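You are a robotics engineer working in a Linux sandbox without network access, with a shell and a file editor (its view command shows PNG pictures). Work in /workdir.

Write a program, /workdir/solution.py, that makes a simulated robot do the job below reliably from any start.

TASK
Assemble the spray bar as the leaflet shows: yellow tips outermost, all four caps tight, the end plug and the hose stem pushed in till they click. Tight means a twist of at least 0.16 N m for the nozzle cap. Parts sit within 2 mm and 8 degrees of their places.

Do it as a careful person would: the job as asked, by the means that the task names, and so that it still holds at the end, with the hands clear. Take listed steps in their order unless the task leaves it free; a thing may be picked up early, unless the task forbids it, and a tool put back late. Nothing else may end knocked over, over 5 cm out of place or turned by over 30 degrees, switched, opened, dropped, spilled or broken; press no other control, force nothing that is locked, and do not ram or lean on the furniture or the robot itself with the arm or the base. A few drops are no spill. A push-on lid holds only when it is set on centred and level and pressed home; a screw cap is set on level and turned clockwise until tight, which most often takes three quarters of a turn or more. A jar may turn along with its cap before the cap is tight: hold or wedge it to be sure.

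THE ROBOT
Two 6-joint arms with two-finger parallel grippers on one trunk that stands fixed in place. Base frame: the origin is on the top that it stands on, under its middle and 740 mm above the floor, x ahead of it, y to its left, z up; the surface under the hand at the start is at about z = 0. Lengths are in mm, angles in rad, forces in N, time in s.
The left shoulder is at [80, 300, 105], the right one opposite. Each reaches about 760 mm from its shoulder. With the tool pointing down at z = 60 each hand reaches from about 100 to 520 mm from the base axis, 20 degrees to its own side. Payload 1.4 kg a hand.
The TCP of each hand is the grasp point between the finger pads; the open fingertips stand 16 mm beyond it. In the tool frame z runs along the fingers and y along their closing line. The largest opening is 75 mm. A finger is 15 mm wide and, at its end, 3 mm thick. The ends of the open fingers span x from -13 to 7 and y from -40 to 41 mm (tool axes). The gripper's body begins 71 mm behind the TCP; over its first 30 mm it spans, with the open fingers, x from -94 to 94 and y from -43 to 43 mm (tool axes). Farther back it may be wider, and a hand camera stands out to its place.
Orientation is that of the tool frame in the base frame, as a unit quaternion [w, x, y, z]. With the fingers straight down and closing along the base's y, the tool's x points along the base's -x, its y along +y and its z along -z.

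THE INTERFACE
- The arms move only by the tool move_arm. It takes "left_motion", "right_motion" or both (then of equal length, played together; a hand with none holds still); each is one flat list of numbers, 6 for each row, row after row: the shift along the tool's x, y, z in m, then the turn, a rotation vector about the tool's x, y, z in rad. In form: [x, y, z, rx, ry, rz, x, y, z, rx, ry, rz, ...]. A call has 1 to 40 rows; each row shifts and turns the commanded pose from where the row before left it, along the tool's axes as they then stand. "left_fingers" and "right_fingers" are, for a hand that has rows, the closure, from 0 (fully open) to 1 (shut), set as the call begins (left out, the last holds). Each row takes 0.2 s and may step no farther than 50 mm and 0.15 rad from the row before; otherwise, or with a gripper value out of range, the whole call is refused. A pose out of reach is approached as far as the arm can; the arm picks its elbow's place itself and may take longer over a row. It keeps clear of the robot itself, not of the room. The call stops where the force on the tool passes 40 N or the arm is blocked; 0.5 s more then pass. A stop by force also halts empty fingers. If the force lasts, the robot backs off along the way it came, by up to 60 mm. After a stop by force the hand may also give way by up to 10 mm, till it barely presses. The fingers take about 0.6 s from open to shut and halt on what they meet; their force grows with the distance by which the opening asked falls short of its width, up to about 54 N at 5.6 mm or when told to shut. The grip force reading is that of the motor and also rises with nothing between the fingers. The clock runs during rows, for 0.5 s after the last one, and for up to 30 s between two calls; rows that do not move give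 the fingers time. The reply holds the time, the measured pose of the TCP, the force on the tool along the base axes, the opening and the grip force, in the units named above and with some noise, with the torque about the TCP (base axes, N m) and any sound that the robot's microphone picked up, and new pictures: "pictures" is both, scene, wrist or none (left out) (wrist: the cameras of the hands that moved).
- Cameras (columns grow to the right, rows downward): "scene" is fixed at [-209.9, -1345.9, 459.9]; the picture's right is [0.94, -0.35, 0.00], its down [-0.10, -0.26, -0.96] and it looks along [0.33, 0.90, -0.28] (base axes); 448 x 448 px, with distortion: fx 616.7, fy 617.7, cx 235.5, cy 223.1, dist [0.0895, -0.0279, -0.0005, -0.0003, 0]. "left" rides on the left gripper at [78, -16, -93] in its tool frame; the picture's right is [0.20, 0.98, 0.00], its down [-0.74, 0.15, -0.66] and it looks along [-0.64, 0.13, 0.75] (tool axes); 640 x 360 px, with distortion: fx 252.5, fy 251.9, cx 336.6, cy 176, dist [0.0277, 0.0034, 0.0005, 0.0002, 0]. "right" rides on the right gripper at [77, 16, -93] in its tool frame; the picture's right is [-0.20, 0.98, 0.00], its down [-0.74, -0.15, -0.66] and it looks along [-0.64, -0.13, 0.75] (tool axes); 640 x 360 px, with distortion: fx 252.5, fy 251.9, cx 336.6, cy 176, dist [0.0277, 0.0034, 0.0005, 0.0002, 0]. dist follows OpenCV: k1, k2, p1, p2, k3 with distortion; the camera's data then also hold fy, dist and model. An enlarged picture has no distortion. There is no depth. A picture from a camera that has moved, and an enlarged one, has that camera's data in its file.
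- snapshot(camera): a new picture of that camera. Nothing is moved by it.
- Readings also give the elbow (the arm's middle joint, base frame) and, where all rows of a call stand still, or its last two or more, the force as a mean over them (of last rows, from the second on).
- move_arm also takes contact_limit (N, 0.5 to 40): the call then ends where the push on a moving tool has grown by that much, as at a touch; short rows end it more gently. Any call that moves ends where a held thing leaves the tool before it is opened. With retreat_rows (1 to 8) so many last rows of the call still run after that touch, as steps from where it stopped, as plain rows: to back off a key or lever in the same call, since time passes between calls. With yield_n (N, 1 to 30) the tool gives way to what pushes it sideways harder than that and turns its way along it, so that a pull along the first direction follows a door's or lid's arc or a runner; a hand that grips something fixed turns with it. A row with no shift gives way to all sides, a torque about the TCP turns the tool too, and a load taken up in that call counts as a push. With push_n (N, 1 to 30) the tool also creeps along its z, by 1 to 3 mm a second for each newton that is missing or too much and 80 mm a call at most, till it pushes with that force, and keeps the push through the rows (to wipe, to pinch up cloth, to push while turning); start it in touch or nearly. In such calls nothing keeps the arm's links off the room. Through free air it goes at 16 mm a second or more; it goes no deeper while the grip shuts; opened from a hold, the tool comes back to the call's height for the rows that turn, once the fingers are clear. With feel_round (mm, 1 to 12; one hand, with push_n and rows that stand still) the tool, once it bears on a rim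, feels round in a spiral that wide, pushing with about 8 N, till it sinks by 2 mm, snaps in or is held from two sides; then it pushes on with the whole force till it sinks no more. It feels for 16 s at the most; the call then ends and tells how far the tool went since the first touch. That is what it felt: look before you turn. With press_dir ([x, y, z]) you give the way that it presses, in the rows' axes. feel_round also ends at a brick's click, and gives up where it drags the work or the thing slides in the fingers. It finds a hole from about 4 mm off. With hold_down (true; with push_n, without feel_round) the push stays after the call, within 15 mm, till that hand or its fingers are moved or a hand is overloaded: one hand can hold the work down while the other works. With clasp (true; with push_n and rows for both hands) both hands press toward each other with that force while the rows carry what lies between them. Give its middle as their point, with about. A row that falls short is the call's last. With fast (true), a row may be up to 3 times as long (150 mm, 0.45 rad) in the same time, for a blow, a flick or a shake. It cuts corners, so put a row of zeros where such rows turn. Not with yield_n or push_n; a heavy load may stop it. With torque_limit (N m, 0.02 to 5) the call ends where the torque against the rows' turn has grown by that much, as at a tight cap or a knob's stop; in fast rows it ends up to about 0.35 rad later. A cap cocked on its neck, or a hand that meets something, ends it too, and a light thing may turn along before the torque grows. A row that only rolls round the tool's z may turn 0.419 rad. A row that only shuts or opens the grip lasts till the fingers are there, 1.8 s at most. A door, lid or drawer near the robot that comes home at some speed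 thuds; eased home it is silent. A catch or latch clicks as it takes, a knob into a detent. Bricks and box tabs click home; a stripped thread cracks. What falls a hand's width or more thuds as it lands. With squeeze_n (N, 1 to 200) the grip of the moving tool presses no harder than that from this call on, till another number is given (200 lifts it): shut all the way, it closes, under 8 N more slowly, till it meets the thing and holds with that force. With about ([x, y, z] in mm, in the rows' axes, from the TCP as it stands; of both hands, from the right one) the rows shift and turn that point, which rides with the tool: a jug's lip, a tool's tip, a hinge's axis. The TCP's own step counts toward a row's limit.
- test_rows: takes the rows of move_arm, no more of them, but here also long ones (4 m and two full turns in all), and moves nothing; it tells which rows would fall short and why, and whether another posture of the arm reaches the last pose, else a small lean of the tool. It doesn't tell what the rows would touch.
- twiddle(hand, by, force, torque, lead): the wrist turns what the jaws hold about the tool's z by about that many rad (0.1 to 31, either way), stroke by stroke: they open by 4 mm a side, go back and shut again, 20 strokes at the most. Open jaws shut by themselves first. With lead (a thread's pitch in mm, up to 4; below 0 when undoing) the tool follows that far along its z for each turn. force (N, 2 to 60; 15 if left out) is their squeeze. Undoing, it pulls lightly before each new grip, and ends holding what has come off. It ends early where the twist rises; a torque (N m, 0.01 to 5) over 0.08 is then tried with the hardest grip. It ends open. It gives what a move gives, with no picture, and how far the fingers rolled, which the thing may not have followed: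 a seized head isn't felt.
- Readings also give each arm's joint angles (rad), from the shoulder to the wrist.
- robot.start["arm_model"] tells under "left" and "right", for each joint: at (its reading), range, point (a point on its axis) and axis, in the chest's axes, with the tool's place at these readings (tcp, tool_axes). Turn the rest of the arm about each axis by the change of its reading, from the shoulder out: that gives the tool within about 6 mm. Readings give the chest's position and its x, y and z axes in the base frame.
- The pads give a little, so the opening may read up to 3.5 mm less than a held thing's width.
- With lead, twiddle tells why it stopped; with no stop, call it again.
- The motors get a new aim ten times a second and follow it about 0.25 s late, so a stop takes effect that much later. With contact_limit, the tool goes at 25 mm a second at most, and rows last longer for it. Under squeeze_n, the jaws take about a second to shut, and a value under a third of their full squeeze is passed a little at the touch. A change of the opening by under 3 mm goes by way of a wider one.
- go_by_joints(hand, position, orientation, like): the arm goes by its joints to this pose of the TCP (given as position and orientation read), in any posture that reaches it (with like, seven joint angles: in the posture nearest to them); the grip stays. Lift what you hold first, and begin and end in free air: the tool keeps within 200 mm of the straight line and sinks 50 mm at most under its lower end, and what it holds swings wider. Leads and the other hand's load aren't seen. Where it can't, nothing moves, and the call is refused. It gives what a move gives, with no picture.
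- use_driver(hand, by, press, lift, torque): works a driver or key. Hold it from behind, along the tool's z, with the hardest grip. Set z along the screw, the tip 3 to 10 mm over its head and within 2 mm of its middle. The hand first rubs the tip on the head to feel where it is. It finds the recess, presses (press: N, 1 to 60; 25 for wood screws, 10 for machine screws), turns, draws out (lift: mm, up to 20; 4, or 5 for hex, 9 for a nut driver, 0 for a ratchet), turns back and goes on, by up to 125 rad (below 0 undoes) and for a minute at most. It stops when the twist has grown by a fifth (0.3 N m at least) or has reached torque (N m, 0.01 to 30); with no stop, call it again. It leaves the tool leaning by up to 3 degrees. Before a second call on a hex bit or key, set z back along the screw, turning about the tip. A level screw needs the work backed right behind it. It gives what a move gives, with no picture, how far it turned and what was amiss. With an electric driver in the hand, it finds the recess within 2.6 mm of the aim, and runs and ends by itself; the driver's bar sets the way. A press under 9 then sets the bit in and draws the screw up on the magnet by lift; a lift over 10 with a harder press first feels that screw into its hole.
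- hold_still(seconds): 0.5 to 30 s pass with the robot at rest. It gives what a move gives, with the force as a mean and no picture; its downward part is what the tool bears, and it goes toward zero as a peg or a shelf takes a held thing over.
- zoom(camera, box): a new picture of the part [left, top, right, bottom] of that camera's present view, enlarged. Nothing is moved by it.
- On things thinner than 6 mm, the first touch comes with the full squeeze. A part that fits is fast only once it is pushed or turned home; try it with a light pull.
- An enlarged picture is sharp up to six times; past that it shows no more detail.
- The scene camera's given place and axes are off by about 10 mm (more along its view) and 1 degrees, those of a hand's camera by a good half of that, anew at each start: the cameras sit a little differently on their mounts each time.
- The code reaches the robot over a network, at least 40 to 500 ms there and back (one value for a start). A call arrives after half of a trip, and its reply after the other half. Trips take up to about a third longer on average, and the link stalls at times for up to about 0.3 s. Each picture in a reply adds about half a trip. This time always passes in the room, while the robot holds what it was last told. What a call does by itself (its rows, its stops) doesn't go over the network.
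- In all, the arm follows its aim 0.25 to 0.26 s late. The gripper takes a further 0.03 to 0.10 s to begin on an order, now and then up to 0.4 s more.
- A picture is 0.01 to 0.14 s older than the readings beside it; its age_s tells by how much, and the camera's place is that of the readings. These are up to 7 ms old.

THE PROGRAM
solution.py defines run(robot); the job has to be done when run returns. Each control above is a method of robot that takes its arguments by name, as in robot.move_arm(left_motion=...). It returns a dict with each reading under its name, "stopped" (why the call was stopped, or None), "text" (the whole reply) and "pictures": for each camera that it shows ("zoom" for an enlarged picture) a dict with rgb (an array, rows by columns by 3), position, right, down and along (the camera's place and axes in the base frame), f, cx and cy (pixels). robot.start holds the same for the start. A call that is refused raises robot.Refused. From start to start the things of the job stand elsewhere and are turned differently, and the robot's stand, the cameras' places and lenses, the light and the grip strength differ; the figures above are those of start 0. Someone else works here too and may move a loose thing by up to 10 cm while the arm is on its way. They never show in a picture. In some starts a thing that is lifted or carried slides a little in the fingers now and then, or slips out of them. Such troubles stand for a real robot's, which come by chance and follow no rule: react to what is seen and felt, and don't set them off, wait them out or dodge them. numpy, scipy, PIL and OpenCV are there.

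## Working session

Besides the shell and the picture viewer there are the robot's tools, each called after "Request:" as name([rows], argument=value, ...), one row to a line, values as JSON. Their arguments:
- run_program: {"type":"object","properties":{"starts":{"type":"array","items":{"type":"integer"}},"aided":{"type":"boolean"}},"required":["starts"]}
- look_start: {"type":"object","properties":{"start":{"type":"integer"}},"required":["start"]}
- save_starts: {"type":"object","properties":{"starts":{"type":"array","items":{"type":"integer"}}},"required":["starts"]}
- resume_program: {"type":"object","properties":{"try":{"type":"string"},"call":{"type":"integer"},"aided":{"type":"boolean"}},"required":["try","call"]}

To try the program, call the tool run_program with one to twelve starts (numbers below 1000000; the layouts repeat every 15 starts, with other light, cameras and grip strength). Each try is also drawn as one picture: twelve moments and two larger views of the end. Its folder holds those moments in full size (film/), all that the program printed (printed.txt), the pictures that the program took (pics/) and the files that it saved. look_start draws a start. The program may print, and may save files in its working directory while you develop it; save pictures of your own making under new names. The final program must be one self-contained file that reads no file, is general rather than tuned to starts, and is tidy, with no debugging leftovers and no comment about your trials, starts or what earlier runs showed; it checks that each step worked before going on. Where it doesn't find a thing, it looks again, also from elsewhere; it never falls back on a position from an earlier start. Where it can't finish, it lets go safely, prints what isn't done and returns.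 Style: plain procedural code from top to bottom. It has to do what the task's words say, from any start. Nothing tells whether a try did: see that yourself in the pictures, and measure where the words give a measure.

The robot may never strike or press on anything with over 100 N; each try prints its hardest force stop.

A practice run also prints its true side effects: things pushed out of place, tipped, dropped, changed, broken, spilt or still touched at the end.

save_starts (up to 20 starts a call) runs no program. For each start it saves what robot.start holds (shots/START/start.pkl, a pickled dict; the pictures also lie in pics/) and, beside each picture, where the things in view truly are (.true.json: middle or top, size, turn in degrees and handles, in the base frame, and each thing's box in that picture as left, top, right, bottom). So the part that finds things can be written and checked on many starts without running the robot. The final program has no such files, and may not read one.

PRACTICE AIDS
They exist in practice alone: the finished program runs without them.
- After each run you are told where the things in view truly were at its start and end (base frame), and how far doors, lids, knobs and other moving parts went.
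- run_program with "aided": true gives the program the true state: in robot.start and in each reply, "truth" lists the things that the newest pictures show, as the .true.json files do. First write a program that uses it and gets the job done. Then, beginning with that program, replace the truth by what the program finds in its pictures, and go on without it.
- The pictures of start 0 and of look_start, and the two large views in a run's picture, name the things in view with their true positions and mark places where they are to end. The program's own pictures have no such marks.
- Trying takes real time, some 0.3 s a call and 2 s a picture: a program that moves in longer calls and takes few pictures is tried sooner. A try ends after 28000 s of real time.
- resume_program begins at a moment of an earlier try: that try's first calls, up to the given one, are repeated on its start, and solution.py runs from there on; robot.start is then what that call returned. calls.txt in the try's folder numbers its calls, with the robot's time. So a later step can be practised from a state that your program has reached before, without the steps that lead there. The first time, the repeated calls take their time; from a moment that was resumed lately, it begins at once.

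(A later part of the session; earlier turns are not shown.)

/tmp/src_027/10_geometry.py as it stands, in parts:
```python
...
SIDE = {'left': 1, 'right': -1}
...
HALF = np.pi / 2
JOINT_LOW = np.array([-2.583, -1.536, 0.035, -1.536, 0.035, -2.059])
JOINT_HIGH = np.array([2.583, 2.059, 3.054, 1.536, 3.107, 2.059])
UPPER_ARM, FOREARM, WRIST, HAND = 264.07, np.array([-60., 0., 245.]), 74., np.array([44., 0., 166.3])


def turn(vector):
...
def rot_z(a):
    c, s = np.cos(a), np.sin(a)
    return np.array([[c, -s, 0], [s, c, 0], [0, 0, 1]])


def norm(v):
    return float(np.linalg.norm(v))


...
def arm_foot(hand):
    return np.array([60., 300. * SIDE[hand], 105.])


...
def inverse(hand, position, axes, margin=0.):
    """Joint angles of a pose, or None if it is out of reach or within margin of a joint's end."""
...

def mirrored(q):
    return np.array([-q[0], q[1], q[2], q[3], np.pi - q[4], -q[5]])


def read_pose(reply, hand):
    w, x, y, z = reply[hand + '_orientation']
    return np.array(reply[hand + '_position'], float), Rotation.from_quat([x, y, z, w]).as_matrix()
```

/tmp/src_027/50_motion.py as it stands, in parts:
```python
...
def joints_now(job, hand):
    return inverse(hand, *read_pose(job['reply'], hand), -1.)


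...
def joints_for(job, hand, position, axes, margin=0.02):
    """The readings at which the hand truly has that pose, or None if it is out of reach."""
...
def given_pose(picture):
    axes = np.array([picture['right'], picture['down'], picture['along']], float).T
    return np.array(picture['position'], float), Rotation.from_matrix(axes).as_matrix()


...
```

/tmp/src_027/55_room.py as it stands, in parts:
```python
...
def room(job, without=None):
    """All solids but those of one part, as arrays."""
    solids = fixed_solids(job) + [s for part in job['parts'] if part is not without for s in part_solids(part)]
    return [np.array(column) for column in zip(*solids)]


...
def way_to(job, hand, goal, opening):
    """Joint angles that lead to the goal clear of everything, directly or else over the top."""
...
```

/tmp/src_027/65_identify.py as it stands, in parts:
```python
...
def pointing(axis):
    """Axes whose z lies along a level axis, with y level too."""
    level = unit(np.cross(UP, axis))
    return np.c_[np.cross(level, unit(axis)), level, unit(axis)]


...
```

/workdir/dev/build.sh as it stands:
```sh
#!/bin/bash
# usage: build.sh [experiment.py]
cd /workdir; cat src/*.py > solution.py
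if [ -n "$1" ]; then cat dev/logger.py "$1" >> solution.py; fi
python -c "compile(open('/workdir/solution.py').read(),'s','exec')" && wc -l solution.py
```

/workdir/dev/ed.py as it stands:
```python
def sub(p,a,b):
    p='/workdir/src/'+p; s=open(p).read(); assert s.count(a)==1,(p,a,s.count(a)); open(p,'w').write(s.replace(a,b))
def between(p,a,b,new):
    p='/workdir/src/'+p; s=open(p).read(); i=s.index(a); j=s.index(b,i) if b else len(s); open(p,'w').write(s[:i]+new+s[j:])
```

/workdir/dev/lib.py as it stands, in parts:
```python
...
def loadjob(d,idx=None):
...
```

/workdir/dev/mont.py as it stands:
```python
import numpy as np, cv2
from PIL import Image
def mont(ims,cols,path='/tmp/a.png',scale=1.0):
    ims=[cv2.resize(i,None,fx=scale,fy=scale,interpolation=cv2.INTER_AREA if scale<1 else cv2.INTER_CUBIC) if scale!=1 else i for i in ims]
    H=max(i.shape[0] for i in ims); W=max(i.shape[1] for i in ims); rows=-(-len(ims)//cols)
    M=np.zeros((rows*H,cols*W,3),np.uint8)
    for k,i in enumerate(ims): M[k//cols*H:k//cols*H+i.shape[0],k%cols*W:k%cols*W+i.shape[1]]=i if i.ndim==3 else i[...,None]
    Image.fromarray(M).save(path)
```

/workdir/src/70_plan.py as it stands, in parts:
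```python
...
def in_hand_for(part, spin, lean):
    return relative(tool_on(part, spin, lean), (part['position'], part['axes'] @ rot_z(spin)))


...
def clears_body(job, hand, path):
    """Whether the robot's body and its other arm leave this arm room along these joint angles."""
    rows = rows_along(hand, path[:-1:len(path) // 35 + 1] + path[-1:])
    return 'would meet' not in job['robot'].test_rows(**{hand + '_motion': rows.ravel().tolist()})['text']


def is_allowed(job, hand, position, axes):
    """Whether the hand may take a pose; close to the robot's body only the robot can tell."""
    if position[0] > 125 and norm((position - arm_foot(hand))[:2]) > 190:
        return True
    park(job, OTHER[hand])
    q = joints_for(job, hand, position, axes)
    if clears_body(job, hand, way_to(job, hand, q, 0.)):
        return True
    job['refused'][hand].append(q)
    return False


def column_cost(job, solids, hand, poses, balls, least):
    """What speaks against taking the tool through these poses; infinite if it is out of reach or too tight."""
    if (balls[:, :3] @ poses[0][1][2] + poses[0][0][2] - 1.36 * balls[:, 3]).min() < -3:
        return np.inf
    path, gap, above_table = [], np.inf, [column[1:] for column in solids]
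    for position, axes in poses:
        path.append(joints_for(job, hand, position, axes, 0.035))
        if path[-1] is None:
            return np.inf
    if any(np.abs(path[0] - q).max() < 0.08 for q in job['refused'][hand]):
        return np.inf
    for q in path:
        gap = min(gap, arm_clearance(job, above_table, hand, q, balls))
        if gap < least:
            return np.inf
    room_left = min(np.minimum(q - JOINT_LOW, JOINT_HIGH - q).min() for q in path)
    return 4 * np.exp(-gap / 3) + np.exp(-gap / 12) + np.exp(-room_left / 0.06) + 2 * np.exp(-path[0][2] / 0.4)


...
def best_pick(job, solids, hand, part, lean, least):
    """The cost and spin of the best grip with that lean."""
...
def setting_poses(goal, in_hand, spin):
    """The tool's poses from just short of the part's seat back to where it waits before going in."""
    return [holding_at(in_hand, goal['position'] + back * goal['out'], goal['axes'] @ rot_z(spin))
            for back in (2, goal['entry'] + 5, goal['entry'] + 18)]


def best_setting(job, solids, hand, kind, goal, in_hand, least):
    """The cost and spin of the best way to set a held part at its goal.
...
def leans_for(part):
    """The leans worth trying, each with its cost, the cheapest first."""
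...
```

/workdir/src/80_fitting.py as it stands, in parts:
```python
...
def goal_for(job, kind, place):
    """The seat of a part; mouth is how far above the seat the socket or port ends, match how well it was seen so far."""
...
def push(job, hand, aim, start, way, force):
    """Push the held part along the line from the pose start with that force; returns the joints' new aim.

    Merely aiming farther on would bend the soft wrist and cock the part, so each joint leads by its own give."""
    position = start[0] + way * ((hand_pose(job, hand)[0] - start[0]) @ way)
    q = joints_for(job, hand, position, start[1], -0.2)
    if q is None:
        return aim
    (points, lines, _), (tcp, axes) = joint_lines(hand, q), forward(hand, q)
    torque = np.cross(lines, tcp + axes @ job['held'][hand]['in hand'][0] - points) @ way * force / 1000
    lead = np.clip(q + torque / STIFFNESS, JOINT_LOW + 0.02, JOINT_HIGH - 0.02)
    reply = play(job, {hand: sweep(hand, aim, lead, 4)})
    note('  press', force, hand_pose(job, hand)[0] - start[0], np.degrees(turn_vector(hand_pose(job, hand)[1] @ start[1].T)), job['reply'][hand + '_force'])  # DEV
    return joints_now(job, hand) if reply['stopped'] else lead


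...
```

```bash
cd /workdir; cat src/60_survey.py src/62_find.py src/65_identify.py; cat dev/logger.py dev/full.py dev/x_ends.py
```

```text
# ---------------------------------------------------------------- survey
# Joint angles of the right arm; the left arm takes their mirror images, half a round later.

RAISED = np.array([0, 0.2, 1.35, 1.45, HALF, 0])
PARKED = np.array([-0.9, 0.15, 1.35, 1.45, HALF, 0])
ROUND = np.array([(-1.57, -0.23, 1.69, 1.42, 1.43, 1.23), (-1.41, -0.27, 1.56, 1.38, 1.3, 1.79),
                  (-1.5, -0.1, 1.6, 1.48, 0.97, 1.7), (-0.94, -0.22, 1.58, 1.21, 1.21, 1.6),
                  (-0.95, -0.1, 1.6, 1.48, 0.97, 1.7), (-0.7, -0.31, 1.64, 1.46, 1.15, 1.),
                  (-0.4, -0.1, 1.6, 1.48, 0.97, 1.7), (0.1, -0.1, 1.6, 1.48, 0.97, 1.7),
                  (0.55, -0.1, 1.6, 1.48, 0.97, 1.7), (0.95, -0.35, 1.9, 1.48, 1.12, 1.5),
                  (0.9, -0.35, 1.95, 1.45, 1.57, 0.5), (0.6, 0.1, 1.6, 1.35, 1.57, 0.),
                  (0.5, 0.35, 1.35, 1.25, 1.77, -0.8), (0.9, 0.1, 1.6, 1.3, 2.17, -1.7),
                  (0.4, 0.1, 1.6, 1.3, 2.17, -1.7), (-0.2, -0.3, 1.9, 1.45, 2.12, -1.6),
                  (-0.7, -0.3, 1.9, 1.45, 2.12, -1.6), (-0.3, 0., 1.6, 1.4, 1.57, 0.)])


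def sided(hand, q):
    return q if hand == 'right' else mirrored(q)


def swing_both(job, goals, pictures='none'):
    count = max(len(sweep(hand, joints_now(job, hand), q)) for hand, q in goals.items()) - 1
    paths = {hand: sweep(hand, joints_now(job, hand), q, count) for hand, q in goals.items()}
    return play(job, paths, 3, pictures, left_fingers=0., right_fingers=0.)


def digest(view):
    """Of a wide view only what is needed later: its patches of colour and how dark it is."""
    return dict(view, rgb=None, blobs=colour_blobs(view), cache={'black': tint(view, 'black')})


def look_round(job):
    """Wide views of the whole table; each round takes them from slightly other places."""
    shifted = ROUND + [(0., -0.18, 0.15)[job['rounds'] % 3], 0, 0, 0, 0, 0]
    job['rounds'] += 1
    views = []
    swing_both(job, {hand: RAISED for hand in SIDE})
    for right, left in zip(shifted, np.roll(shifted, len(ROUND) // 2, 0)):
        pictures = swing_both(job, {'right': right, 'left': mirrored(left)}, 'wrist').get('pictures', {})
        views += [digest(view_of(job, hand, pictures[hand])) for hand in SIDE if hand in pictures]
    swing_both(job, {hand: sided(hand, PARKED) for hand in SIDE})
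    return views


def calibrate(job, views):
    spots = [spot for view in views for spot in spots_of(view)]
    job['errors'] = rough_errors(views, spots)
    settle_views(job['errors'], views)
    job['marks'] = [mark_of(group) for group in gather(spots) if len(group) > 1]
    adjust(job, 3)
    for hand in SIDE:
        own = [view for view in views if view['hand'] == hand]
        measure_mount(job, hand, own)
        job['lens'][hand] = dict({key: own[0][key] for key in ('f', 'centre', 'dist')},
                                 white=np.median([view['white'] for view in own], 0))
    adjust(job, 6)
    settle_views(job['errors'], views)




def past_fingers(job, view):
    """Where in a wide view the open hand itself is not in the way."""
    rows, columns = view['size']
    free = np.pad(np.ones((rows - 4, columns - 4), np.uint8), 2)
    pose = true_hand(view['hand'], job['errors'][view['hand']], view['q'])
    for piece in placed(finger_shape(75.) + [box_piece((-100, 12), (-75, 75), (-72, -52))], *pose):
        hull = np.int32(hull_of(view, piece)[1])
        cv2.polylines(cv2.fillConvexPoly(free, hull, 0), [hull], True, 0, 8)
    return free


def table_picture(job, views, grid):
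    """The brightness at a grid of points: the median over the views that look down on them past the fingers."""
    layers = []
    for view in views:
        pixels, rays = project(view, grid), grid - view['place']
        x, y = pixels.astype(np.float32).transpose(2, 0, 1)
        grey = cv2.remap(-tint(view, 'black'), x, y, cv2.INTER_LINEAR)
        free = cv2.remap(past_fingers(job, view), x, y, cv2.INTER_NEAREST) > 0
        steep = -rays[..., 2] > 0.6 * np.linalg.norm(rays, axis=2)
        ahead = rays @ view['axes'][:, 2] > 30
        layers.append(np.uint8(np.where(free & steep & ahead, np.clip(200 * grey + 0.5, 0, 254), 255)))
    layers = np.sort(layers, axis=0)
    count = (layers < 255).sum(0)
    return np.float32(np.where(count > 0, np.take_along_axis(layers, count[None] // 2, 0)[0] / 200, 0.6))


def table_grid(middle, half, step, z):
    x, y = np.meshgrid(*(np.arange(m - h, m + h, step) for m, h in zip(middle, half)), indexing='ij')
    return np.dstack([x, y, np.full(x.shape, float(z))])


def find_bar(job):
    """The bar's frame, from four brass landmarks in a row, or None."""
    brass = [mark['position'] for mark in job['marks'] if mark['colour'] == 'brass' and abs(mark['position'][2] - 64) < 12]
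    for a in brass:
        for b in brass:
            if b[1] > a[1] and abs(norm(b - a) - 234) < 8:
                row = [min(brass, key=lambda p: norm(p - a - (b - a) * k / 3)) for k in range(4)]
                if np.abs(np.linalg.norm(np.diff(row, axis=0), axis=1) - 78).max() < 6:
                    along = 3 * (row[3] - row[0]) + row[2] - row[1]
                    return np.mean(row, 0) * [1, 1, 0], rot_z(np.arctan2(-along[0], along[1]))
    return None


def find_leaflet(job, views):
    """The frame of the leaning leaflet: the middle of its white lower edge, z up its face."""
    grid = table_grid(job['bar'][0] + [190, 0, 0], (160, 460), 2., 0)
    picture, best = table_picture(job, views, grid), (-np.inf,)
    centre = np.array(picture.shape[::-1]) / 2
    for angle in np.arange(-20., 20.1, 0.5):
        warp = cv2.getRotationMatrix2D(centre.tolist(), angle, 1)
        level = cv2.warpAffine(picture, warp, picture.shape[::-1], borderMode=cv2.BORDER_REPLICATE)
        step = np.clip(level[5:] + level[4:-1] - level[1:-4] - level[:-5], -0.3, 0.3)
        score = cv2.blur(step, (210, 1), borderType=cv2.BORDER_CONSTANT)
        row, column = np.unravel_index(score.argmax(), score.shape)
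        best = max(best, (score.max(), angle, tuple(cv2.invertAffineTransform(warp) @ [column, row + 2., 1.])))
    return grid[0, 0] + 2 * np.array([best[2][1], best[2][0], 0]), rot_z(-np.radians(best[1])) @ rot_y(0.6)


def within_station(job, point):
    local = (point - job['bar'][0]) @ job['bar'][1]
    return abs(local[1]) < 560 and -420 < local[0] < 320 and -8 < local[2] < 50


def hits(solids, start, end):
    """Whether the line between two points runs through a solid."""
    return distances(solids, np.linspace(start, end, int(norm(end - start) / 6) + 2)).min() < 0


def coloured_parts(job, views):
    """Colour, place and number of sightings of the coloured parts on the table."""
    solids = [np.array(column) for column in zip(*fixed_solids(job)[-1:], *(
        post(job['bar'][0] + job['bar'][1] @ place, np.eye(3), 18, -14, 26) for place in [*SOCKET_PLACES, *PORT_PLACES.values()]))]
    spots = [spot for view in views for spot in spots_of(view)
             if spot['colour'] != 'brass' and not hits(solids, view['place'], spot_place(spot))]
    found = []
    for group in gather(spots, 16.) if spots else []:
        normal, pull = np.diag([0, 0, 0.02]), 0.02 * SPOT[group[0]['colour']][0] * UP
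        for spot in group:
            ray = spot['view']['axes'] @ spot['ray']
            across = np.eye(3) - np.outer(ray, ray)
            normal, pull = normal + across, pull + across @ spot['view']['place']
        place = np.linalg.solve(normal, pull)
        if within_station(job, place) and all(norm(place - other) > 16 for colour, other, _ in found if colour == group[0]['colour']):
            found.append((group[0]['colour'], place, len(group)))
    return found


def dark_parts(job, views):
    """The same for the caps, which show as dark patches away from the fixed things."""
    grid = table_grid(job['bar'][0] - [60, 0, 0], (360, 580), 2., 16)
    picture = table_picture(job, views, grid)
    around = cv2.medianBlur(np.uint8(np.clip(cv2.dilate(picture, np.ones((9, 9))), 0.4, 0.7) * 255), 41) / 255
    dark = np.float32(np.clip((0.66 - picture / around) / 0.14, 0, 1))
    solids = [np.array(column) for column in zip(*fixed_solids(job)[1:])]
    radius = np.hypot(*np.mgrid[-15:16, -15:16]) * 2
    core, rim = (cv2.filter2D(dark, -1, np.float32(ring / ring.sum())) for ring in (radius < 13, (radius > 22) & (radius < 29)))
    score, found = core - rim, []
    for row, column in np.argwhere((score > 0.3) & (core > 0.85) & (score == cv2.dilate(score, np.ones((13, 13))))):
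        place = grid[row, column] - 5 * UP
        gaps = distances(solids, place + np.outer([-9, 1, 8], UP)).min(0)
        merit = 10 * score[row, column] - 5 * (gaps[0] < 2)
        if (merit > 3 and gaps[1:].min() > 4 and within_station(job, place) and norm(place[:2]) > 80
                and all(norm(place - other) > 20 for _, other, _ in found)):
            found.append(('black', place, merit))
    return found


def supposed_part(colour, place):
    """A part found in the wide views, in the attitude that it most likely has."""
    kind = KIND[colour]
    standing = kind in ('tip', 'cap') or (kind == 'filter' and place[2] > 19)
    axes = np.eye(3) if standing else rot_y(HALF)
    position = place * [1, 1, 0] if standing else place - axes[:, 2] * LENGTH[kind] / 2
    return dict(kind=kind, colour=colour, position=position, axes=axes, known=False, place=None)


def list_parts(job, views):
    """Note the loose parts that the views show; tell whether those still needed are all among them."""
    found = coloured_parts(job, views) + dark_parts(job, views)
    found.sort(key=lambda item: -item[2] * 0.75 ** len(misses_near(job, item[1])))
    job['parts'], complete = [part for part in job['parts'] if part['place'] is not None], True
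    for colour, places in STEPS:
        needed = len(open_places(job, colour, places))
        own = [supposed_part(colour, place) for other, place, _ in found if other == colour][:needed]
        job['parts'] += own
        complete &= len(own) == needed
        note(colour, needed, [(place.round(), round(n, 1)) for other, place, n in found if other == colour][:6])  # DEV
    return complete


def search(job, views=()):
    """Find the loose parts, looking again from elsewhere while some are missing."""
    views = list(views) or look_round(job)
    for _ in range(2):
        if list_parts(job, views):
            break
        views += look_round(job)
    else:
        list_parts(job, views)
    job['lost'] = False


def map_station(job):
    """Calibrate the arms and find the bar, the leaflet and the parts; tell whether the bar was found."""
    views = []
    for _ in range(3):
        views += look_round(job)
        calibrate(job, views)
        job['bar'] = find_bar(job)
        if job['bar']:
            job['leaflet'] = find_leaflet(job, views)
            search(job, views)
            return True
    return False


# ---------------------------------------------------------------- a part seen from close by

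def pointing(axis):
    """Axes whose z lies along a level axis, with y level too."""
    level = unit(np.cross(UP, axis))
    return np.c_[np.cross(level, unit(axis)), level, unit(axis)]


def silhouette(view, pieces):
    mask = np.zeros(view['size'], np.uint8)
    for piece in pieces:
        cv2.fillConvexPoly(mask, np.int32(np.round(hull_of(view, piece)[1])), 1)
    return mask > view['hidden']


def overlap(a, b):
    return (a & b).sum() / max((a | b).sum(), 1)


def patch_near(view, colour, place, reach):
    """The mask and middle of the patch of that colour which lies nearest to the line of sight to a place."""
    least, most = SPOT[colour][1:]
    blobs = [blob for blob in colour_blobs(view)
             if blob['colour'] == colour and 0.5 * least < blob_size(view, blob, place[2]) < 1.1 * most]
    blob = min(blobs, key=lambda b: norm(on_level(view, b['pixel'], place[2]) - place), default=None)
    if blob is None or norm(on_level(view, blob['pixel'], place[2]) - place) > reach:
        return None, None
    mask = cv2.fillPoly(np.zeros(view['size'], np.uint8), [blob['contour']], 1) > view['hidden']
    return (mask, np.argwhere(mask).mean(0)[::-1]) if mask.any() else (None, None)


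def mesh_evidence(view, position, axes):
    """The share of a filter's grey body that shows detail, which the bare table doesn't."""
    grey = cv2.GaussianBlur(view['rgb'].mean(2), (0, 0), 1.2)
    detail = np.hypot(*np.gradient(grey)) > 0.004
    body, ring = (silhouette(view, placed([piece], position, axes)) for piece in SHAPE['filter'])
    body &= ~ndimage.binary_dilation(ring, iterations=8)
    return detail[body].sum() / (body.sum() + 50)


def orifice_fits(view, colour, position, axes):
    """Whether the dark orifice of a tip shows if its end faces the camera, and only then."""
    end = position + LENGTH['tip'] * axes[:, 2]
    facing = unit(view['place'] - end) @ axes[:, 2]
    middle, ring = (sample(tint(view, colour), project(view, end + round_piece((radius, 0), sides=8) @ axes.T))
                    for radius in (0.5, 2.5))
    return abs(facing) < 0.4 or (facing > 0) == (middle.min() < 0.5 * np.median(ring))


def coloured_pose(view, colour, place, hiding):
    """The pose of the coloured part near that place, standing or lying, or None."""
    mask, pixel = patch_near(view, colour, place, 35.)
    if mask is None:
        return None
    kind, shape, guesses, fits = KIND[colour], layers_of(colour)[0][0], [], []
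    for axes in [axes for tilt in RESTING_TILTS[kind] for axes in attitudes_at(tilt, 16)]:
        middle = axes @ np.vstack(shape).mean(0)
        level = middle[2] - lowest_point(kind, axes)
        position = on_level(view, pixel, level) - middle
        for _ in range(3):
            drawn = cv2.moments(np.uint8(silhouette(view, placed(shape, position, axes))))
            if drawn['m00']:
                centre = np.array([drawn['m10'], drawn['m01']]) / drawn['m00']
                position = position + on_level(view, pixel, level) - on_level(view, centre, level)
        guesses.append((overlap(mask, silhouette(view, placed(shape, position, axes))), position, axes))
    for _, position, axes in sorted(guesses, key=lambda guess: -guess[0])[:7]:
        loose = (0.005, 0.005, 0.001) if abs(axes[2, 2]) > 0.9 else (0.3, 0.02, 0.03)
        fit = fit_shape(view, layers_of(colour), position, axes, 5., loose, 3., hiding)
        fit['score'] = (fit['match'] + 2 * overlap(mask, silhouette(view, placed(shape, fit['position'], fit['axes'])))
                        - 0.01 * abs(fit['position'][2] - position[2]))
        if kind == 'filter':
            fit['score'] += 0.5 * mesh_evidence(view, fit['position'], fit['axes'])
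        if kind == 'tip':
            fit['score'] += 0.4 * orifice_fits(view, colour, fit['position'], fit['axes'])
        fits.append(fit)
    return max(fits, key=lambda fit: fit['score'], default=None)


def with_wings(view, position, axes, hiding):
    """A cap's axes, turned about z till its wings lie where the picture shows them."""
    body, dark = placed(SHAPE['cap'][:1], position, axes), tint(view, 'black')
    step = 0.8 * view['f'][0] / norm(position - view['place'])

    def contrast(turned):
        points, normals = outline(view, SHAPE['cap'][1:], position, turned, body + hiding, 3.)
        pixels = project(view, points @ turned.T + position)
        return np.clip(sample(dark, pixels - step * normals) - sample(dark, pixels + step * normals) - 0.06, -0.1, 0.1).sum()

    return max((axes @ rot_z(angle) for angle in np.arange(-HALF, HALF, 0.045)), key=contrast)


def cap_spots(view, place, hiding):
    """The three spots near a place where the outlines of a cap best meet sharp edges."""
    step = 0.8 * view['f'][0] / norm(place - view['place'])
    covered = cv2.dilate(np.uint8(silhouette(view, hiding)) | view['hidden'], np.ones((int(5 * step),) * 2))
    spots, score = table_grid(place, (20, 20), 1., 0), 0.
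    for shape in (SHAPE['cap'][:1], CAP_HOLE):
        points, normals = outline(dict(view, hidden=0 * covered), shape, place, np.eye(3))
        pixels = project(view, spots[:, :, None] + points)
        inner, outer = (sample(tint(view, 'black'), pixels + side * step * normals) for side in (-1, 1))
        fall = np.abs(inner - outer) if shape is CAP_HOLE else inner - outer
        free = in_picture(view, pixels) & (sample(covered, pixels) == 0)
        score += (np.clip(fall - 0.02, -0.03, 0.08) * free).sum(2) / max(len(points), 1)
    peaks = score == ndimage.maximum_filter(score, 7)
    return spots[peaks][np.argsort(-score[peaks])[:3]]


def cap_pose(view, place, hiding):
    """The pose of the cap near that place."""
    body = [(shape[:1], *rest) for shape, *rest in layers_of('black')]
    fits = [fit_shape(view, body, spot, np.eye(3), 4., 0.005, 2.5, hiding) for spot in cap_spots(view, place * [1, 1, 0], hiding)]
    fit = max(fits, key=lambda fit: fit['match'] * fit['seen'])
    axes = with_wings(view, fit['position'], fit['axes'], hiding)
    return fit_shape(view, layers_of('black'), fit['position'], axes, 2., (0.005, 0.005, 0.03), 1.5, hiding)


def own_fingers(job, view):
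    hand = view['hand']
    return placed(finger_shape(job['reply'][hand + '_width']), *true_hand(hand, job['errors'][hand], view['q']))


def examine(job, hand, part):
    """Find how the part lies; tell whether it was there."""
    place = middle_of(part)
    view = view_past(job, hand, place + (LENGTH[part['kind']] / 2 + 6) * np.vstack([np.eye(3), -np.eye(3)]), 16., place, part)
    fingers = own_fingers(job, view)
    fit = cap_pose(view, place, fingers) if part['kind'] == 'cap' else coloured_pose(view, part['colour'], place, fingers)
    show(view, 'examine', fit and [(layers_of(part['colour']), fit)])  # DEV
    note(' examined', fit and (fit['position'], fit['axes'][:, 2], round(fit['match'], 2)), truth_near(job, place))  # DEV
    if fit is None or fit['match'] < (0.62 if part['kind'] == 'cap' else 0.55):
        return False
    part.update(position=fit['position'], axes=fit['axes'], known=True)
    return True


def refit(job, hand, part, shift_sd=3.):
    """Measure again a part whose pose is nearly known; tell whether it was there."""
    layers = layers_of(part['colour'])
    if part['place'] is not None:
        shape, colour, _, high = layers[0]
        layers = [(shape, colour, {'tip': 5, 'plug': 13, 'stem': 13}.get(part['kind'], 0), high)]
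    view = view_past(job, hand, np.vstack(placed(SHAPE[part['kind']], part['position'], part['axes'])), 6., middle_of(part), part)
    loose = (0.004, 0.004, 0.15 if part['kind'] == 'cap' else 0.02)
    for reach in (3.5, 7.):
        fit = fit_shape(view, layers, part['position'], part['axes'], shift_sd, loose, reach, own_fingers(job, view))
        if fit['match'] > 0.55:
            part.update(position=fit['position'], axes=fit['axes'])
            break
    show(view, 'refit', [(layers, fit)])  # DEV
    return fit['match'] > 0.55

import pickle, traceback, time
np.set_printoptions(precision=1, suppress=True, linewidth=250, legacy='1.25')
class Log:
    def __init__(s,robot): s.r=robot; s.log=[('start',{},robot.start)]; s.start=robot.start; s.Refused=robot.Refused; s.truth=robot.start.get('truth',[])
    def __getattr__(s,n):
        f=getattr(s.r,n)
        def g(**k):
            r=f(**k); keep=dict(r)
            if 'pictures' in r: keep['pictures']={c:dict(p,rgb=cv2.imencode('.jpg',p['rgb'],[cv2.IMWRITE_JPEG_QUALITY,97,cv2.IMWRITE_JPEG_SAMPLING_FACTOR,cv2.IMWRITE_JPEG_SAMPLING_FACTOR_444])[1]) for c,p in r['pictures'].items()}
            if r.get('truth'): s.truth=r['truth']
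            s.log.append((n,k,keep))
            ex=[l for l in r['text'].split('\n') if n=='move_arm' and not l.startswith(('left_','right_','left joints','right joints','chest','time_s'))]
            if ex: note('   >>',[l[:130] for l in ex])
            return r
        return g
def slim(job): return {k:v for k,v in job.items() if k not in ('robot','reply','views')}
def truth_near(job,p):
    T=[t for t in job['robot'].truth if norm(np.array(t['centre'])-p)<35]
    return [(t['name'][-6:],[round(c) for c in t['centre']],t['tilt']) for t in T]
def main(job): assemble(job); report(job)
def run(robot):
    robot=Log(robot); JOB[0]=dict(robot=robot); job=new_job(robot); JOB[0]=job
    try: main(job)
    except Exception: print(traceback.format_exc()[-1200:])
    finally:
        pickle.dump(robot.log,open('log.pkl','wb')); pickle.dump(slim(job),open('job.pkl','wb')); pickle.dump(FITS,open('fits.pkl','wb'))
SHOWN=[0]; JOB=[None]; FITS=[]
def note(*a): open('notes.txt','a').write('%d '%(len(JOB[0]['robot'].log)-1)+' '.join(str(x) for x in a)+'\n')
def show(view,name,fits,hiding=()):
    im=np.ascontiguousarray(np.clip(view['rgb']**0.8*255,0,255).astype(np.uint8)); t=''
    if 'hidden' in view: cv2.drawContours(im,cv2.findContours(view['hidden'],cv2.RETR_LIST,cv2.CHAIN_APPROX_SIMPLE)[0],-1,(0,255,255),1)
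    for layers,fit in fits or []:
        t+=' %.2f'%fit['match']
        for k,(sh,col,lo,hi) in enumerate(layers):
            p,_=outline(view,sh,fit['position'],fit['axes'],list(hiding)+[q for l in layers[k+1:] for q in placed(l[0],fit['position'],fit['axes'])]); p=p[(p[:,2]>=lo)&(p[:,2]<=hi)]
            for u in project(view,p@fit['axes'].T+fit['position']): cv2.circle(im,tuple(np.round(u*8).astype(int).tolist()),12,(255,0,255),-1,cv2.LINE_AA,3)
    n=len(JOB[0]['robot'].log)-1
    FITS.append(dict(i=n,name=name,colours=[l[1] for l in fits[0][0]] if fits else None,fit=fits[0][1] if fits else None,hiding=[np.float32(h) for h in hiding],place=view['place'],axes=view['axes'],
                     hidden=cv2.imencode('.png',view['hidden'])[1] if 'hidden' in view else None))
    cv2.putText(im,'%d %s%s'%(n,name,t),(5,25),0,0.9,(255,0,255),2); SHOWN[0]+=1
    cv2.imwrite('dbg_%03d_%03d_%s.jpg'%(SHOWN[0],n,name),im[...,::-1],[cv2.IMWRITE_JPEG_QUALITY,80])


def main(job):
    map_station(job)
    for colour,places in STEPS[4:]: fill(job,colour,places)
    for hand in SIDE: park(job,hand)
    print(job['clicked'])
```

```bash
cd /workdir; cat runs/031_start41/notes.txt | cut -c1-220 | tail -60; cat dev/lib.py | head -40
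```

```text
20 green 4 [(array([283., 151.,  26.]), 12), (array([264., 323.,  26.]), 11), (array([262., 361.,  26.]), 11), (array([ 30., 582.,  28.]), 4)]
20 yellow 2 [(array([247., 258.,  11.]), 10), (array([138., 304.,  12.]), 7)]
20 red 2 [(array([157.,   1.,  11.]), 13), (array([229.,  66.,  11.]), 12)]
20 black 4 [(array([337., 528.,  11.]), 10.0), (array([ 63., 112.,  11.]), 9.9), (array([439.,  36.,  11.]), 9.9), (array([ 91., 626.,  11.]), 9.7), (array([313., 448.,  11.]), 3.7)]
20 orange 1 [(array([451., 637.,   6.]), 5)]
20 blue 1 [(array([358.,  78.,  10.]), 10)]
20 PLAN orange [434.5 636.5   6. ] [1. 0. 0.] False 0.0
23  examined (array([450. , 617.6,   9.9]), array([0., 1., 0.]), 1.0) [('d plug', [458, 631, 10], 90)]
23 PLAN orange [450.  617.6   9.9] [0. 1. 0.] (4.8, 'left', 6.02, 1.72, 'orange', array([332.8, 493.4,  40. ])) 0.4
26  examined (array([448.7, 616.8,   9.9]), array([ 0.,  1., -0.]), 0.99) [('d plug', [458, 631, 10], 90)]
28   pick miss [-0.8  0.7  4.1]
30   at grip [-0.6 -0.  -0.9]
31   gripped 20.2 26.2 [ 0.3 -0.  13.6]
35   held [-1.3 -0.3 -0.7] [-0.1 -0.1 10.7] 1.0 50
35   goal [332.2 494.1  39.8] 1.0 35 26
35   aside [-1.6  0.  -0.3] gap 18.6 askew 0.7 facing -0.39
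37   held [ 0.2 -0.4 -2.1] [1.  3.6 0.7] 0.72 37
37   goal [332.1 494.   39.9] 1.0 25 1
37   aside [ 0.3 -0.   1.3] gap 4.0 askew 3.6 facing -0.51
39   held [-0.1 -0.  -0.2] [0.6 0.8 1.1] 0.71 33
39   goal [332.4 494.1  39.7] 1.0 24 1
39   aside [ 0.1 -0.   1. ] gap 5.4 askew 1.2 facing -0.55
41   held [ 0.3 -0.  -0.5] [ 0.   0.1 -0.8] 0.6 28
41   goal [332.4 493.9  39.8] 1.0 21 1
41   aside [ 0.  -0.   0.1] gap 4.2 askew 0.1 facing -0.58
43   press 4 [ -0.5 -17.7   1.3] [-1.3 -0.1 -0.4] [-0.7, 1.1, -0.9]
44    >> ['heard: snap']
44   press 7 [ -0.6 -20.1   0.6] [-1.2 -0.4 -0.1] [0.7, 8.9, -0.5]
45   press 2.5 [ -0.  -18.7   0.8] [-0.3 -0.4 -0. ] [-0.7, 3.8, -0.6]
48   seated True [ 0.  -1.   0.4] [('d plug', [340, 510, 40], 90)]
48 PLAN blue [332.   78.4  10.1] [1. 0. 0.] False 0.0
51  examined (array([358.9, 102. ,   8.8]), array([ 0.1, -1. ,  0. ]), 0.96) [('e stem', [365, 76, 10], 90)]
51 PLAN blue [358.9 102.    8.8] [ 0.1 -1.   0. ] (2.9, 'right', 3.14, -1.41, 'blue', array([332.6, 186.6,  40. ])) 1.2
55  examined None []
55 MISS
55 LOST None
76 green 4 [(array([262., 361.,  26.]), 11), (array([283., 150.,  25.]), 9), (array([265., 322.,  25.]), 9), (array([ 31., 582.,  28.]), 5)]
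76 yellow 2 [(array([246., 258.,  11.]), 9), (array([138., 304.,  12.]), 7)]
76 red 2 [(array([157.,   1.,  11.]), 12), (array([229.,  65.,  11.]), 10)]
76 black 4 [(array([437.,  34.,  11.]), 10.0), (array([ 63., 112.,  11.]), 9.9), (array([ 89., 628.,  11.]), 9.8), (array([313., 450.,  11.]), 3.9), (array([-85.,  -2.,  11.]), 3.4)]
76 orange 0 []
76 blue 1 [(array([374.,  18.,   9.]), 9)]
76 PLAN blue [348.5  17.6   9.2] [1. 0. 0.] False 0.0
79  examined (array([375.7,  42.1,   9.5]), array([ 0., -1.,  0.]), 0.97) [('e stem', [382, 16, 10], 90)]
79 PLAN blue [375.7  42.1   9.5] [ 0. -1.  0.] (3.3, 'right', 3.14, -1.42, 'blue', array([332.6, 186.6,  40. ])) 1.1
83  examined (array([372.1,  45. ,   8. ]), array([ 0., -1., -0.]), 0.95) [('e stem', [382, 16, 10], 90)]
85   pick miss [-0.3 -0.3  0.3]
87   at grip [ 0.7 -1.3  0. ]
88   gripped 21.9 26.0 [-6.  -0.   9.8]
92   held [ 1.1  0.4 -1.3] [ 0.   0.1 -1.1] 0.89 70
92   goal [330.7 186.8  41.3] 1.0 27 26
92   aside [ 0.7 -0.   7.6] gap 18.9 askew 0.4 facing 0.83
94   held [-0. -0. -0.] [0.  0.1 0. ] 0.89 69
94   goal [330.8 186.9  41.2] 1.0 32 1
94   aside [ 0.2 -0.   0.1] gap 5.4 askew 0.4 facing 0.83
96   press 4 [ 0.7 22.5  0.8] [ 1.  -0.2  0.1] [0.0, -4.1, -0.4]
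97   press 0 [ 0.4 -0.6  0.1] [-0.2 -0.1 -0.3] [0.0, 1.5, 1.1]
98    >> ['heard: snap']
98   press 7 [0.7 3.5 1.6] [ 0.5 -0.2  0.1] [0.5, -3.9, 2.9]
import glob,pickle,sys,time
sys.path.insert(0,'/workdir/dev')
for f in sorted(glob.glob('/workdir/src/*.py')): exec(compile(open(f).read(),f,'exec'))
from mont import mont
np.set_printoptions(precision=2, suppress=True, linewidth=170)
def note(*a): pass
def show(*a): pass
def truth_near(*a): pass
def load(d):
    L=pickle.load(open(glob.glob('/workdir/runs/'+d)[0]+'/log.pkl','rb'))
    for n,k,r in L:
        for p in r.get('pictures',{}).values():
            if p['rgb'].ndim<3: p['rgb']=cv2.imdecode(p['rgb'],1)
    return L
def rawview(p,white=None):
    rgb=p['rgb']; white=white_of(rgb) if white is None else white
    return dict(size=rgb.shape[:2],rgb=rgb.astype(np.float32)*np.float32(0.6/white),white=white,place=np.array(p['position'],float),axes=Rotation.from_matrix(np.array([p['right'],p['down'],p['along']],float).T).as_matrix(),
        f=np.array([p['f'],p.get('fy',p['f'])],float),centre=np.array([p['cx'],p['cy']],float),dist=np.array(p.get('dist',np.zeros(5)),float),cache={})
def img(v): return np.ascontiguousarray(np.clip(v['rgb']*255,0,255).astype(np.uint8))
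def draw(im,v,shape,p,R,col=(255,0,255),hiding=(),k=1):
    pts,_=outline(v,shape,p,R,hiding)
    for u in project(v,pts@R.T+p): cv2.circle(im,tuple(np.round(((u+.5)*k-.5)*8).astype(int)),8,col,-1,cv2.LINE_AA,3)
    return im
def frame(axis,spin=0.):
    z=unit(axis); x=np.cross([0,1.,0],z) if abs(z[2])>0.9 else np.cross(UP,z); x=unit(x)
    return np.c_[x,np.cross(z,x),z]@rot_z(spin)
def views(L):
    out=[]; wh={}
    for i,(n,k,r) in enumerate(L):
        for c,p in r.get('pictures',{}).items():
            h=k['camera'] if c=='zoom' else c
            if h=='scene': continue
            v=rawview(p,wh.get(h) if c=='zoom' else None); wh[h]=v['white']
            R=v['axes']@camera_axes(h).T; v['qcam']=inverse(h,v['place']-R@CAMERA_PLACE[h],R,-0.05)
            if c!='zoom': v['qtool']=inverse(h,*read_pose(r,h),-0.05)
            v.update(hand=h,i=i,zoom=c=='zoom',truth=r.get('truth'),p=p); out.append(v)
    return out
def truths(L):
    T={}
    for n,k,r in L:
```

```bash
cd /workdir; cp -r src /tmp/src_031; grep -n "inverse(" src/*.py dev/*.py | cut -c1-170; sed -n 40,80p dev/lib.py; cat dev/ed.py
```

```text
src/10_geometry.py:95:def inverse(hand, position, axes, margin=0.):
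src/50_motion.py:15:    return inverse(hand, *read_pose(job['reply'], hand), -1.)
src/50_motion.py:26:    q = inverse(hand, arm_foot(hand) + level @ (position - errors[SHIFT] - arm_foot(hand)), level @ axes, -0.2)
src/50_motion.py:73:    q = inverse(hand, *holding_at(job['mount'][hand], *given_pose(picture)), -1.)
dev/lib.py:34:            R=v['axes']@camera_axes(h).T; v['qcam']=inverse(h,v['place']-R@CAMERA_PLACE[h],R,-0.05)
dev/lib.py:35:            if c!='zoom': v['qtool']=inverse(h,*read_pose(r,h),-0.05)
    for n,k,r in L:
        for t in r.get('truth',[]): T[tuple(t['centre'])]=t
    return list(T.values())
def survey_views(s):
    L=load(f'00[78]_start{s}'); V=[v for v in views(L) if not v['zoom'] and v['qcam'] is not None and v['i']<=19]
    for v in V: v['q']=v['qcam']; v['slopes']=camera_slopes(v['hand'],v['q'])
    return L,V
def mosaic(V,z,xs,ys):
    G=np.stack(np.meshgrid(xs,ys,indexing='ij')+[np.full((len(xs),len(ys)),z)],-1) if False else np.dstack([*np.meshgrid(xs,ys,indexing='ij'),np.full((len(xs),len(ys)),float(z))])
    S=[]
    for h in SIDE:
        W=[v for v in V if v['hand']==h]; fm=cv2.dilate((np.percentile([v['rgb'].mean(2) for v in W],80,axis=0)<0.42).astype(np.uint8),np.ones((9,9)))
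        for v in W:
            u=project(v,G).astype(np.float32); im=cv2.remap(v['rgb'],u[...,0],u[...,1],cv2.INTER_LINEAR)
            d=G-v['place']; ok=in_picture(v,u)&(cv2.remap(fm,u[...,0],u[...,1],cv2.INTER_NEAREST)==0)&((d@v['axes'][:,2])>30)&(-d[...,2]/np.linalg.norm(d,axis=2)>0.6)
            im[~ok]=np.nan; S.append(im)
    import warnings; warnings.simplefilter('ignore')
    return np.nan_to_num(np.nanmedian(S,0))
def mapped(s):
    L,V=survey_views(s); S=[x for v in V for x in spots_of(v)]
    job=dict(errors=rough_errors(V,S),prior={h:(np.zeros(len(ERROR_SD)),ERROR_SD.copy()) for h in SIDE}); settle_views(job['errors'],V)
    job['marks']=[mark_of(g) for g in gather(S) if len(g)>1]
    adjust(job,3); job['m']=[measure_mount(job,h,V) for h in SIDE]; adjust(job,6); settle_views(job['errors'],V)
    return L,V,job
def loadjob(d,idx=None):
    L=load(d); job=pickle.load(open(glob.glob('/workdir/runs/'+d)[0]+'/job.pkl','rb')); V=[]
    job.setdefault('mount',{h:(CAMERA_PLACE[h],camera_axes(h)) for h in SIDE}); job.setdefault('misses',[]); job.setdefault('refused',{h:[] for h in SIDE})
    for i,(n,k,r) in enumerate(L):
        if idx is not None and i not in idx: continue
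        for c,p in r.get('pictures',{}).items():
            h=k['camera'] if c=='zoom' else c
            if h=='scene': continue
            v=view_of(job,h,p,job['lens'][h]['white'] if c=='zoom' else None); v.update(i=i,zoom=c=='zoom'); V.append(v)
    return L,V,job
def label(im,t): cv2.putText(im,str(t),(5,22),0,0.7,(255,0,255),2); return im
def joint_fit(W,make,p0,pos,axes,free_sd,view_sd=0.3,iters=5,reach=3):
    """make(params)->layers; shared position + per-view shift"""
    from scipy.optimize import least_squares
    p=np.array(p0,float); n=len(p); pos=np.array(pos,float); off=np.zeros((len(W),3))
    def sd(h,P):
        e=np.roll(h,-1,0)-h; l=np.linalg.norm(e,axis=1,keepdims=True); k=l[:,0]>1e-6; nn=np.c_[e[:,1],-e[:,0]][k]/l[k]; return (P@nn.T-(h[k]*nn).sum(1)).max(1)
def sub(p,a,b):
    p='/workdir/src/'+p; s=open(p).read(); assert s.count(a)==1,(p,a,s.count(a)); open(p,'w').write(s.replace(a,b))
def between(p,a,b,new):
    p='/workdir/src/'+p; s=open(p).read(); i=s.index(a); j=s.index(b,i) if b else len(s); open(p,'w').write(s[:i]+new+s[j:])
```

```bash
cd /workdir; python - <<'E'
exec(open('dev/ed.py').read())
sub('10_geometry.py',"""UPPER_ARM, FOREARM, WRIST, HAND = 264.07, np.array([-60., 0., 245.]), 74., np.array([44., 0., 166.3])
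""","""UPPER_ARM, FOREARM, WRIST, HAND = 264.07, np.array([-60., 0., 245.]), 74., np.array([44., 0., 166.3])
STRAIGHT = np.arctan2(-FOREARM[0], FOREARM[2])    # the elbow's angle at full stretch
""")
between('10_geometry.py','def inverse(','def mirrored','''def inverse(hand, position, axes):
    """The joint angles of a pose, whatever their ranges; beyond the arm's reach the elbow is straight."""
    neck = position - axes @ HAND - arm_foot(hand)
    swing = np.arctan2(neck[1], neck[0])
    m = rot_z(-swing) @ axes
    pitch = np.arctan2(m[0, 2], m[2, 2]) % (2 * np.pi)
    out = np.hypot(neck[0], neck[1]) - 20 - WRIST * np.sin(pitch)
    high = neck[2] - WRIST * np.cos(pitch)
    fore = norm(FOREARM)
    bend = np.arccos(np.clip((out * out + high * high - UPPER_ARM ** 2 - fore ** 2) / (2 * UPPER_ARM * fore), -1, 1))
    q1 = np.arctan2(out, high) - np.arctan2(fore * np.sin(bend), UPPER_ARM + fore * np.cos(bend))
    q2 = bend + STRAIGHT
    return np.array([swing, q1, q2, pitch - q1 - q2, HALF - np.arcsin(np.clip(m[1, 2], -1, 1)),
                     np.arctan2(m[1, 0], m[1, 1])])


''')
sub('50_motion.py',"inverse(hand, *read_pose(job['reply'], hand), -1.)","inverse(hand, *read_pose(job['reply'], hand))")
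sub('50_motion.py',"*given_pose(picture)), -1.)","*given_pose(picture)))")
sub('50_motion.py',"""level @ axes, -0.2)
    if q is None:
        return None
    q = q - errors[:6]
    if np.any(q < JOINT_LOW + margin) or np.any(q > JOINT_HIGH - margin):
""","""level @ axes)
    stretched, q = q[2] <= STRAIGHT, q - errors[:6]
    if stretched or np.any(q < JOINT_LOW + margin) or np.any(q > JOINT_HIGH - margin):
""")
sub('70_plan.py',"""    return 4 * np.exp(-gap / 3) + np.exp(-gap / 12) + np.exp(-room_left / 0.06) + 2 * np.exp(-path[0][2] / 0.4)
""","""    bend = min(q[2] for q in path) - STRAIGHT
    return 4 * np.exp(-gap / 3) + np.exp(-gap / 12) + np.exp(-room_left / 0.06) + 8 * np.exp(-bend / 0.2)
""")
sub('80_fitting.py',"""    if q is None:
        return aim
    (points""","""    q = joints_now(job, hand) if q is None else q
    (points""")
sub('70_plan.py',"""    if clears_body(job, hand, way_to(job, hand, q, 0.)):
""","""    if clears_body(job, hand, way_to(job, hand, q, 0.)):
""")
E
cat > /tmp/t41.py <<'E'
exec(open('/workdir/dev/lib.py').read())
L,V,job=loadjob('031_start41',idx=[])
job['reply']=L[-1][2]; job['held']={h:None for h in SIDE}
part=dict(kind='stem',colour='blue',position=np.array([375.7,42.1,9.5]),axes=pointing(np.array([0,-1.,0])),known=True,place=None)
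job['parts']=[p for p in job['parts'] if p['colour']!='blue']+[part]
goal=goal_for(job,'stem','blue'); solids=room(job,part)
is_allowed=lambda *a: True
for lc,lean in leans_for(part):
    for h in SIDE:
        c,spin=best_pick(job,solids,h,part,lean,2.)
        if c<np.inf:
            ih=in_hand_for(part,spin,lean); s,sp=best_setting(job,solids,h,'stem',goal,ih,2.)
            if s<np.inf: print(h,round(lean,2),round(lc,2),round(c,2),round(s,2),'tot',round(lc+c+s,2),[round(joints_for(job,h,*p)[2],2) for p in setting_poses(goal,ih,sp)])
E
python /tmp/t41.py
```

```text
right -1.42 0.0 0.35 2.25 tot 2.59 [np.float64(0.94), np.float64(1.08), np.float64(1.18)]
left 1.72 0.0 0.33 2.66 tot 2.99 [np.float64(1.88), np.float64(1.85), np.float64(1.82)]
right -1.22 0.4 0.26 2.46 tot 3.12 [np.float64(1.08), np.float64(1.19), np.float64(1.27)]
left 1.92 0.4 0.29 6.37 tot 7.06 [np.float64(1.97), np.float64(1.95), np.float64(1.93)]
left 1.47 0.5 1.16 2.12 tot 3.78 [np.float64(1.75), np.float64(1.7), np.float64(1.66)]
right -1.02 0.8 0.22 4.48 tot 5.5 [np.float64(1.16), np.float64(1.25), np.float64(1.33)]
left 1.27 0.9 2.75 1.86 tot 5.5 [np.float64(1.63), np.float64(1.57), np.float64(1.52)]
right -0.87 1.1 0.21 7.36 tot 8.68 [np.float64(1.41), np.float64(1.48), np.float64(1.54)]
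left 1.12 1.2 12.61 1.74 tot 15.54 [np.float64(1.52), np.float64(1.46), np.float64(1.39)]
right -0.77 1.3 1.9 8.63 tot 11.83 [np.float64(1.55), np.float64(1.61), np.float64(1.67)]
```

```bash
cd /workdir; cat > /tmp/t41b.py <<'E'
exec(open('/workdir/dev/lib.py').read())
L,V,job=loadjob('031_start41',idx=[])
np.set_printoptions(precision=2,suppress=True,linewidth=200)
for i in range(86,len(L)):
    n,k,r=L[i]
    if 'right_position' in r:
        p,R=read_pose(r,'right')
        print(i,n,p.round(1),'z',R[:,2],np.array(r['right_joint angles']),inverse('right',p,R),r.get('stopped'))
print(job['errors']['right'])
print(job['held']['right'] and job['held']['right']['in hand'])
print([p.get('in hand') for p in job['parts'] if p['colour']=='blue'])
E
python /tmp/t41b.py
```

```text
86 move_arm [376.1  29.8  25.8] z [ 0.02  0.23 -0.97] [ 0.82  0.71  0.    1.25  1.    1.43 -0.81] [ 0.82  0.7   1.25  1.    1.43 -0.8 ] None
88 move_arm [377.2  27.7  23.7] z [ 0.02  0.23 -0.97] [ 0.82  0.7   0.    1.26  0.99  1.43 -0.81] [ 0.82  0.71  1.26  0.99  1.43 -0.8 ] None
89 move_arm [375.3  27.8  63.6] z [ 0.01  0.23 -0.97] [ 0.82  0.7   0.    1.11  1.16  1.43 -0.81] [ 0.82  0.7   1.11  1.16  1.43 -0.81] None
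91 move_arm [328.6 141.8  64.8] z [ 0.28  0.24 -0.93] [ 1.11  0.86  0.    0.87  1.07  1.71 -0.52] [ 1.11  0.86  0.87  1.07  1.71 -0.52] None
93 move_arm [327.8 155.8  57.3] z [ 0.28  0.24 -0.93] [ 1.13  0.94  0.    0.75  1.11  1.72 -0.51] [ 1.13  0.93  0.76  1.1   1.72 -0.51] None
95 move_arm [328.4 172.   58.3] z [ 0.28  0.24 -0.93] [ 1.14  1.1   0.    0.44  1.26  1.72 -0.5 ] [ 1.14  1.1   0.44  1.26  1.72 -0.5 ] None
96 move_arm [328.1 178.   58.6] z [ 0.28  0.26 -0.93] [ 1.14  1.12  0.    0.4   1.26  1.72 -0.5 ] [ 1.14  1.12  0.4   1.26  1.72 -0.5 ] None
97 move_arm [328.5 177.4  58.6] z [ 0.28  0.25 -0.93] [ 1.14  1.14  0.    0.36  1.28  1.72 -0.49] [ 1.14  1.13  0.37  1.28  1.72 -0.49] None
98 move_arm [328.7 181.3  60.4] z [ 0.28  0.26 -0.92] [ 1.15  1.2   0.    0.24  1.33  1.72 -0.5 ] [ 1.14  1.17  0.29  1.31  1.72 -0.5 ] None
99 move_arm [328.3 214.1  66.3] z [ 0.29  0.38 -0.88] [ 1.16  1.2   0.    0.24  1.21  1.69 -0.5 ] [ 1.16  1.2   0.24  1.21  1.69 -0.5 ] None
[ 0.    0.01  0.01  0.07  0.02  0.03  0.    0.   -0.    0.   -0.    9.44  1.5   0.39 -0.   -0.   -8.08 -1.19 -1.28 -0.   -0.02 -0.  ]
None
[(array([-28.68,   0.38,  12.06]), array([[ 0.15,  0.  ,  0.99],
       [ 0.02, -1.  , -0.  ],
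       [ 0.99,  0.02, -0.15]]))]
```

```bash
cd /workdir; dev/build.sh dev/x_ends.py
```

```text
2165 solution.py
```

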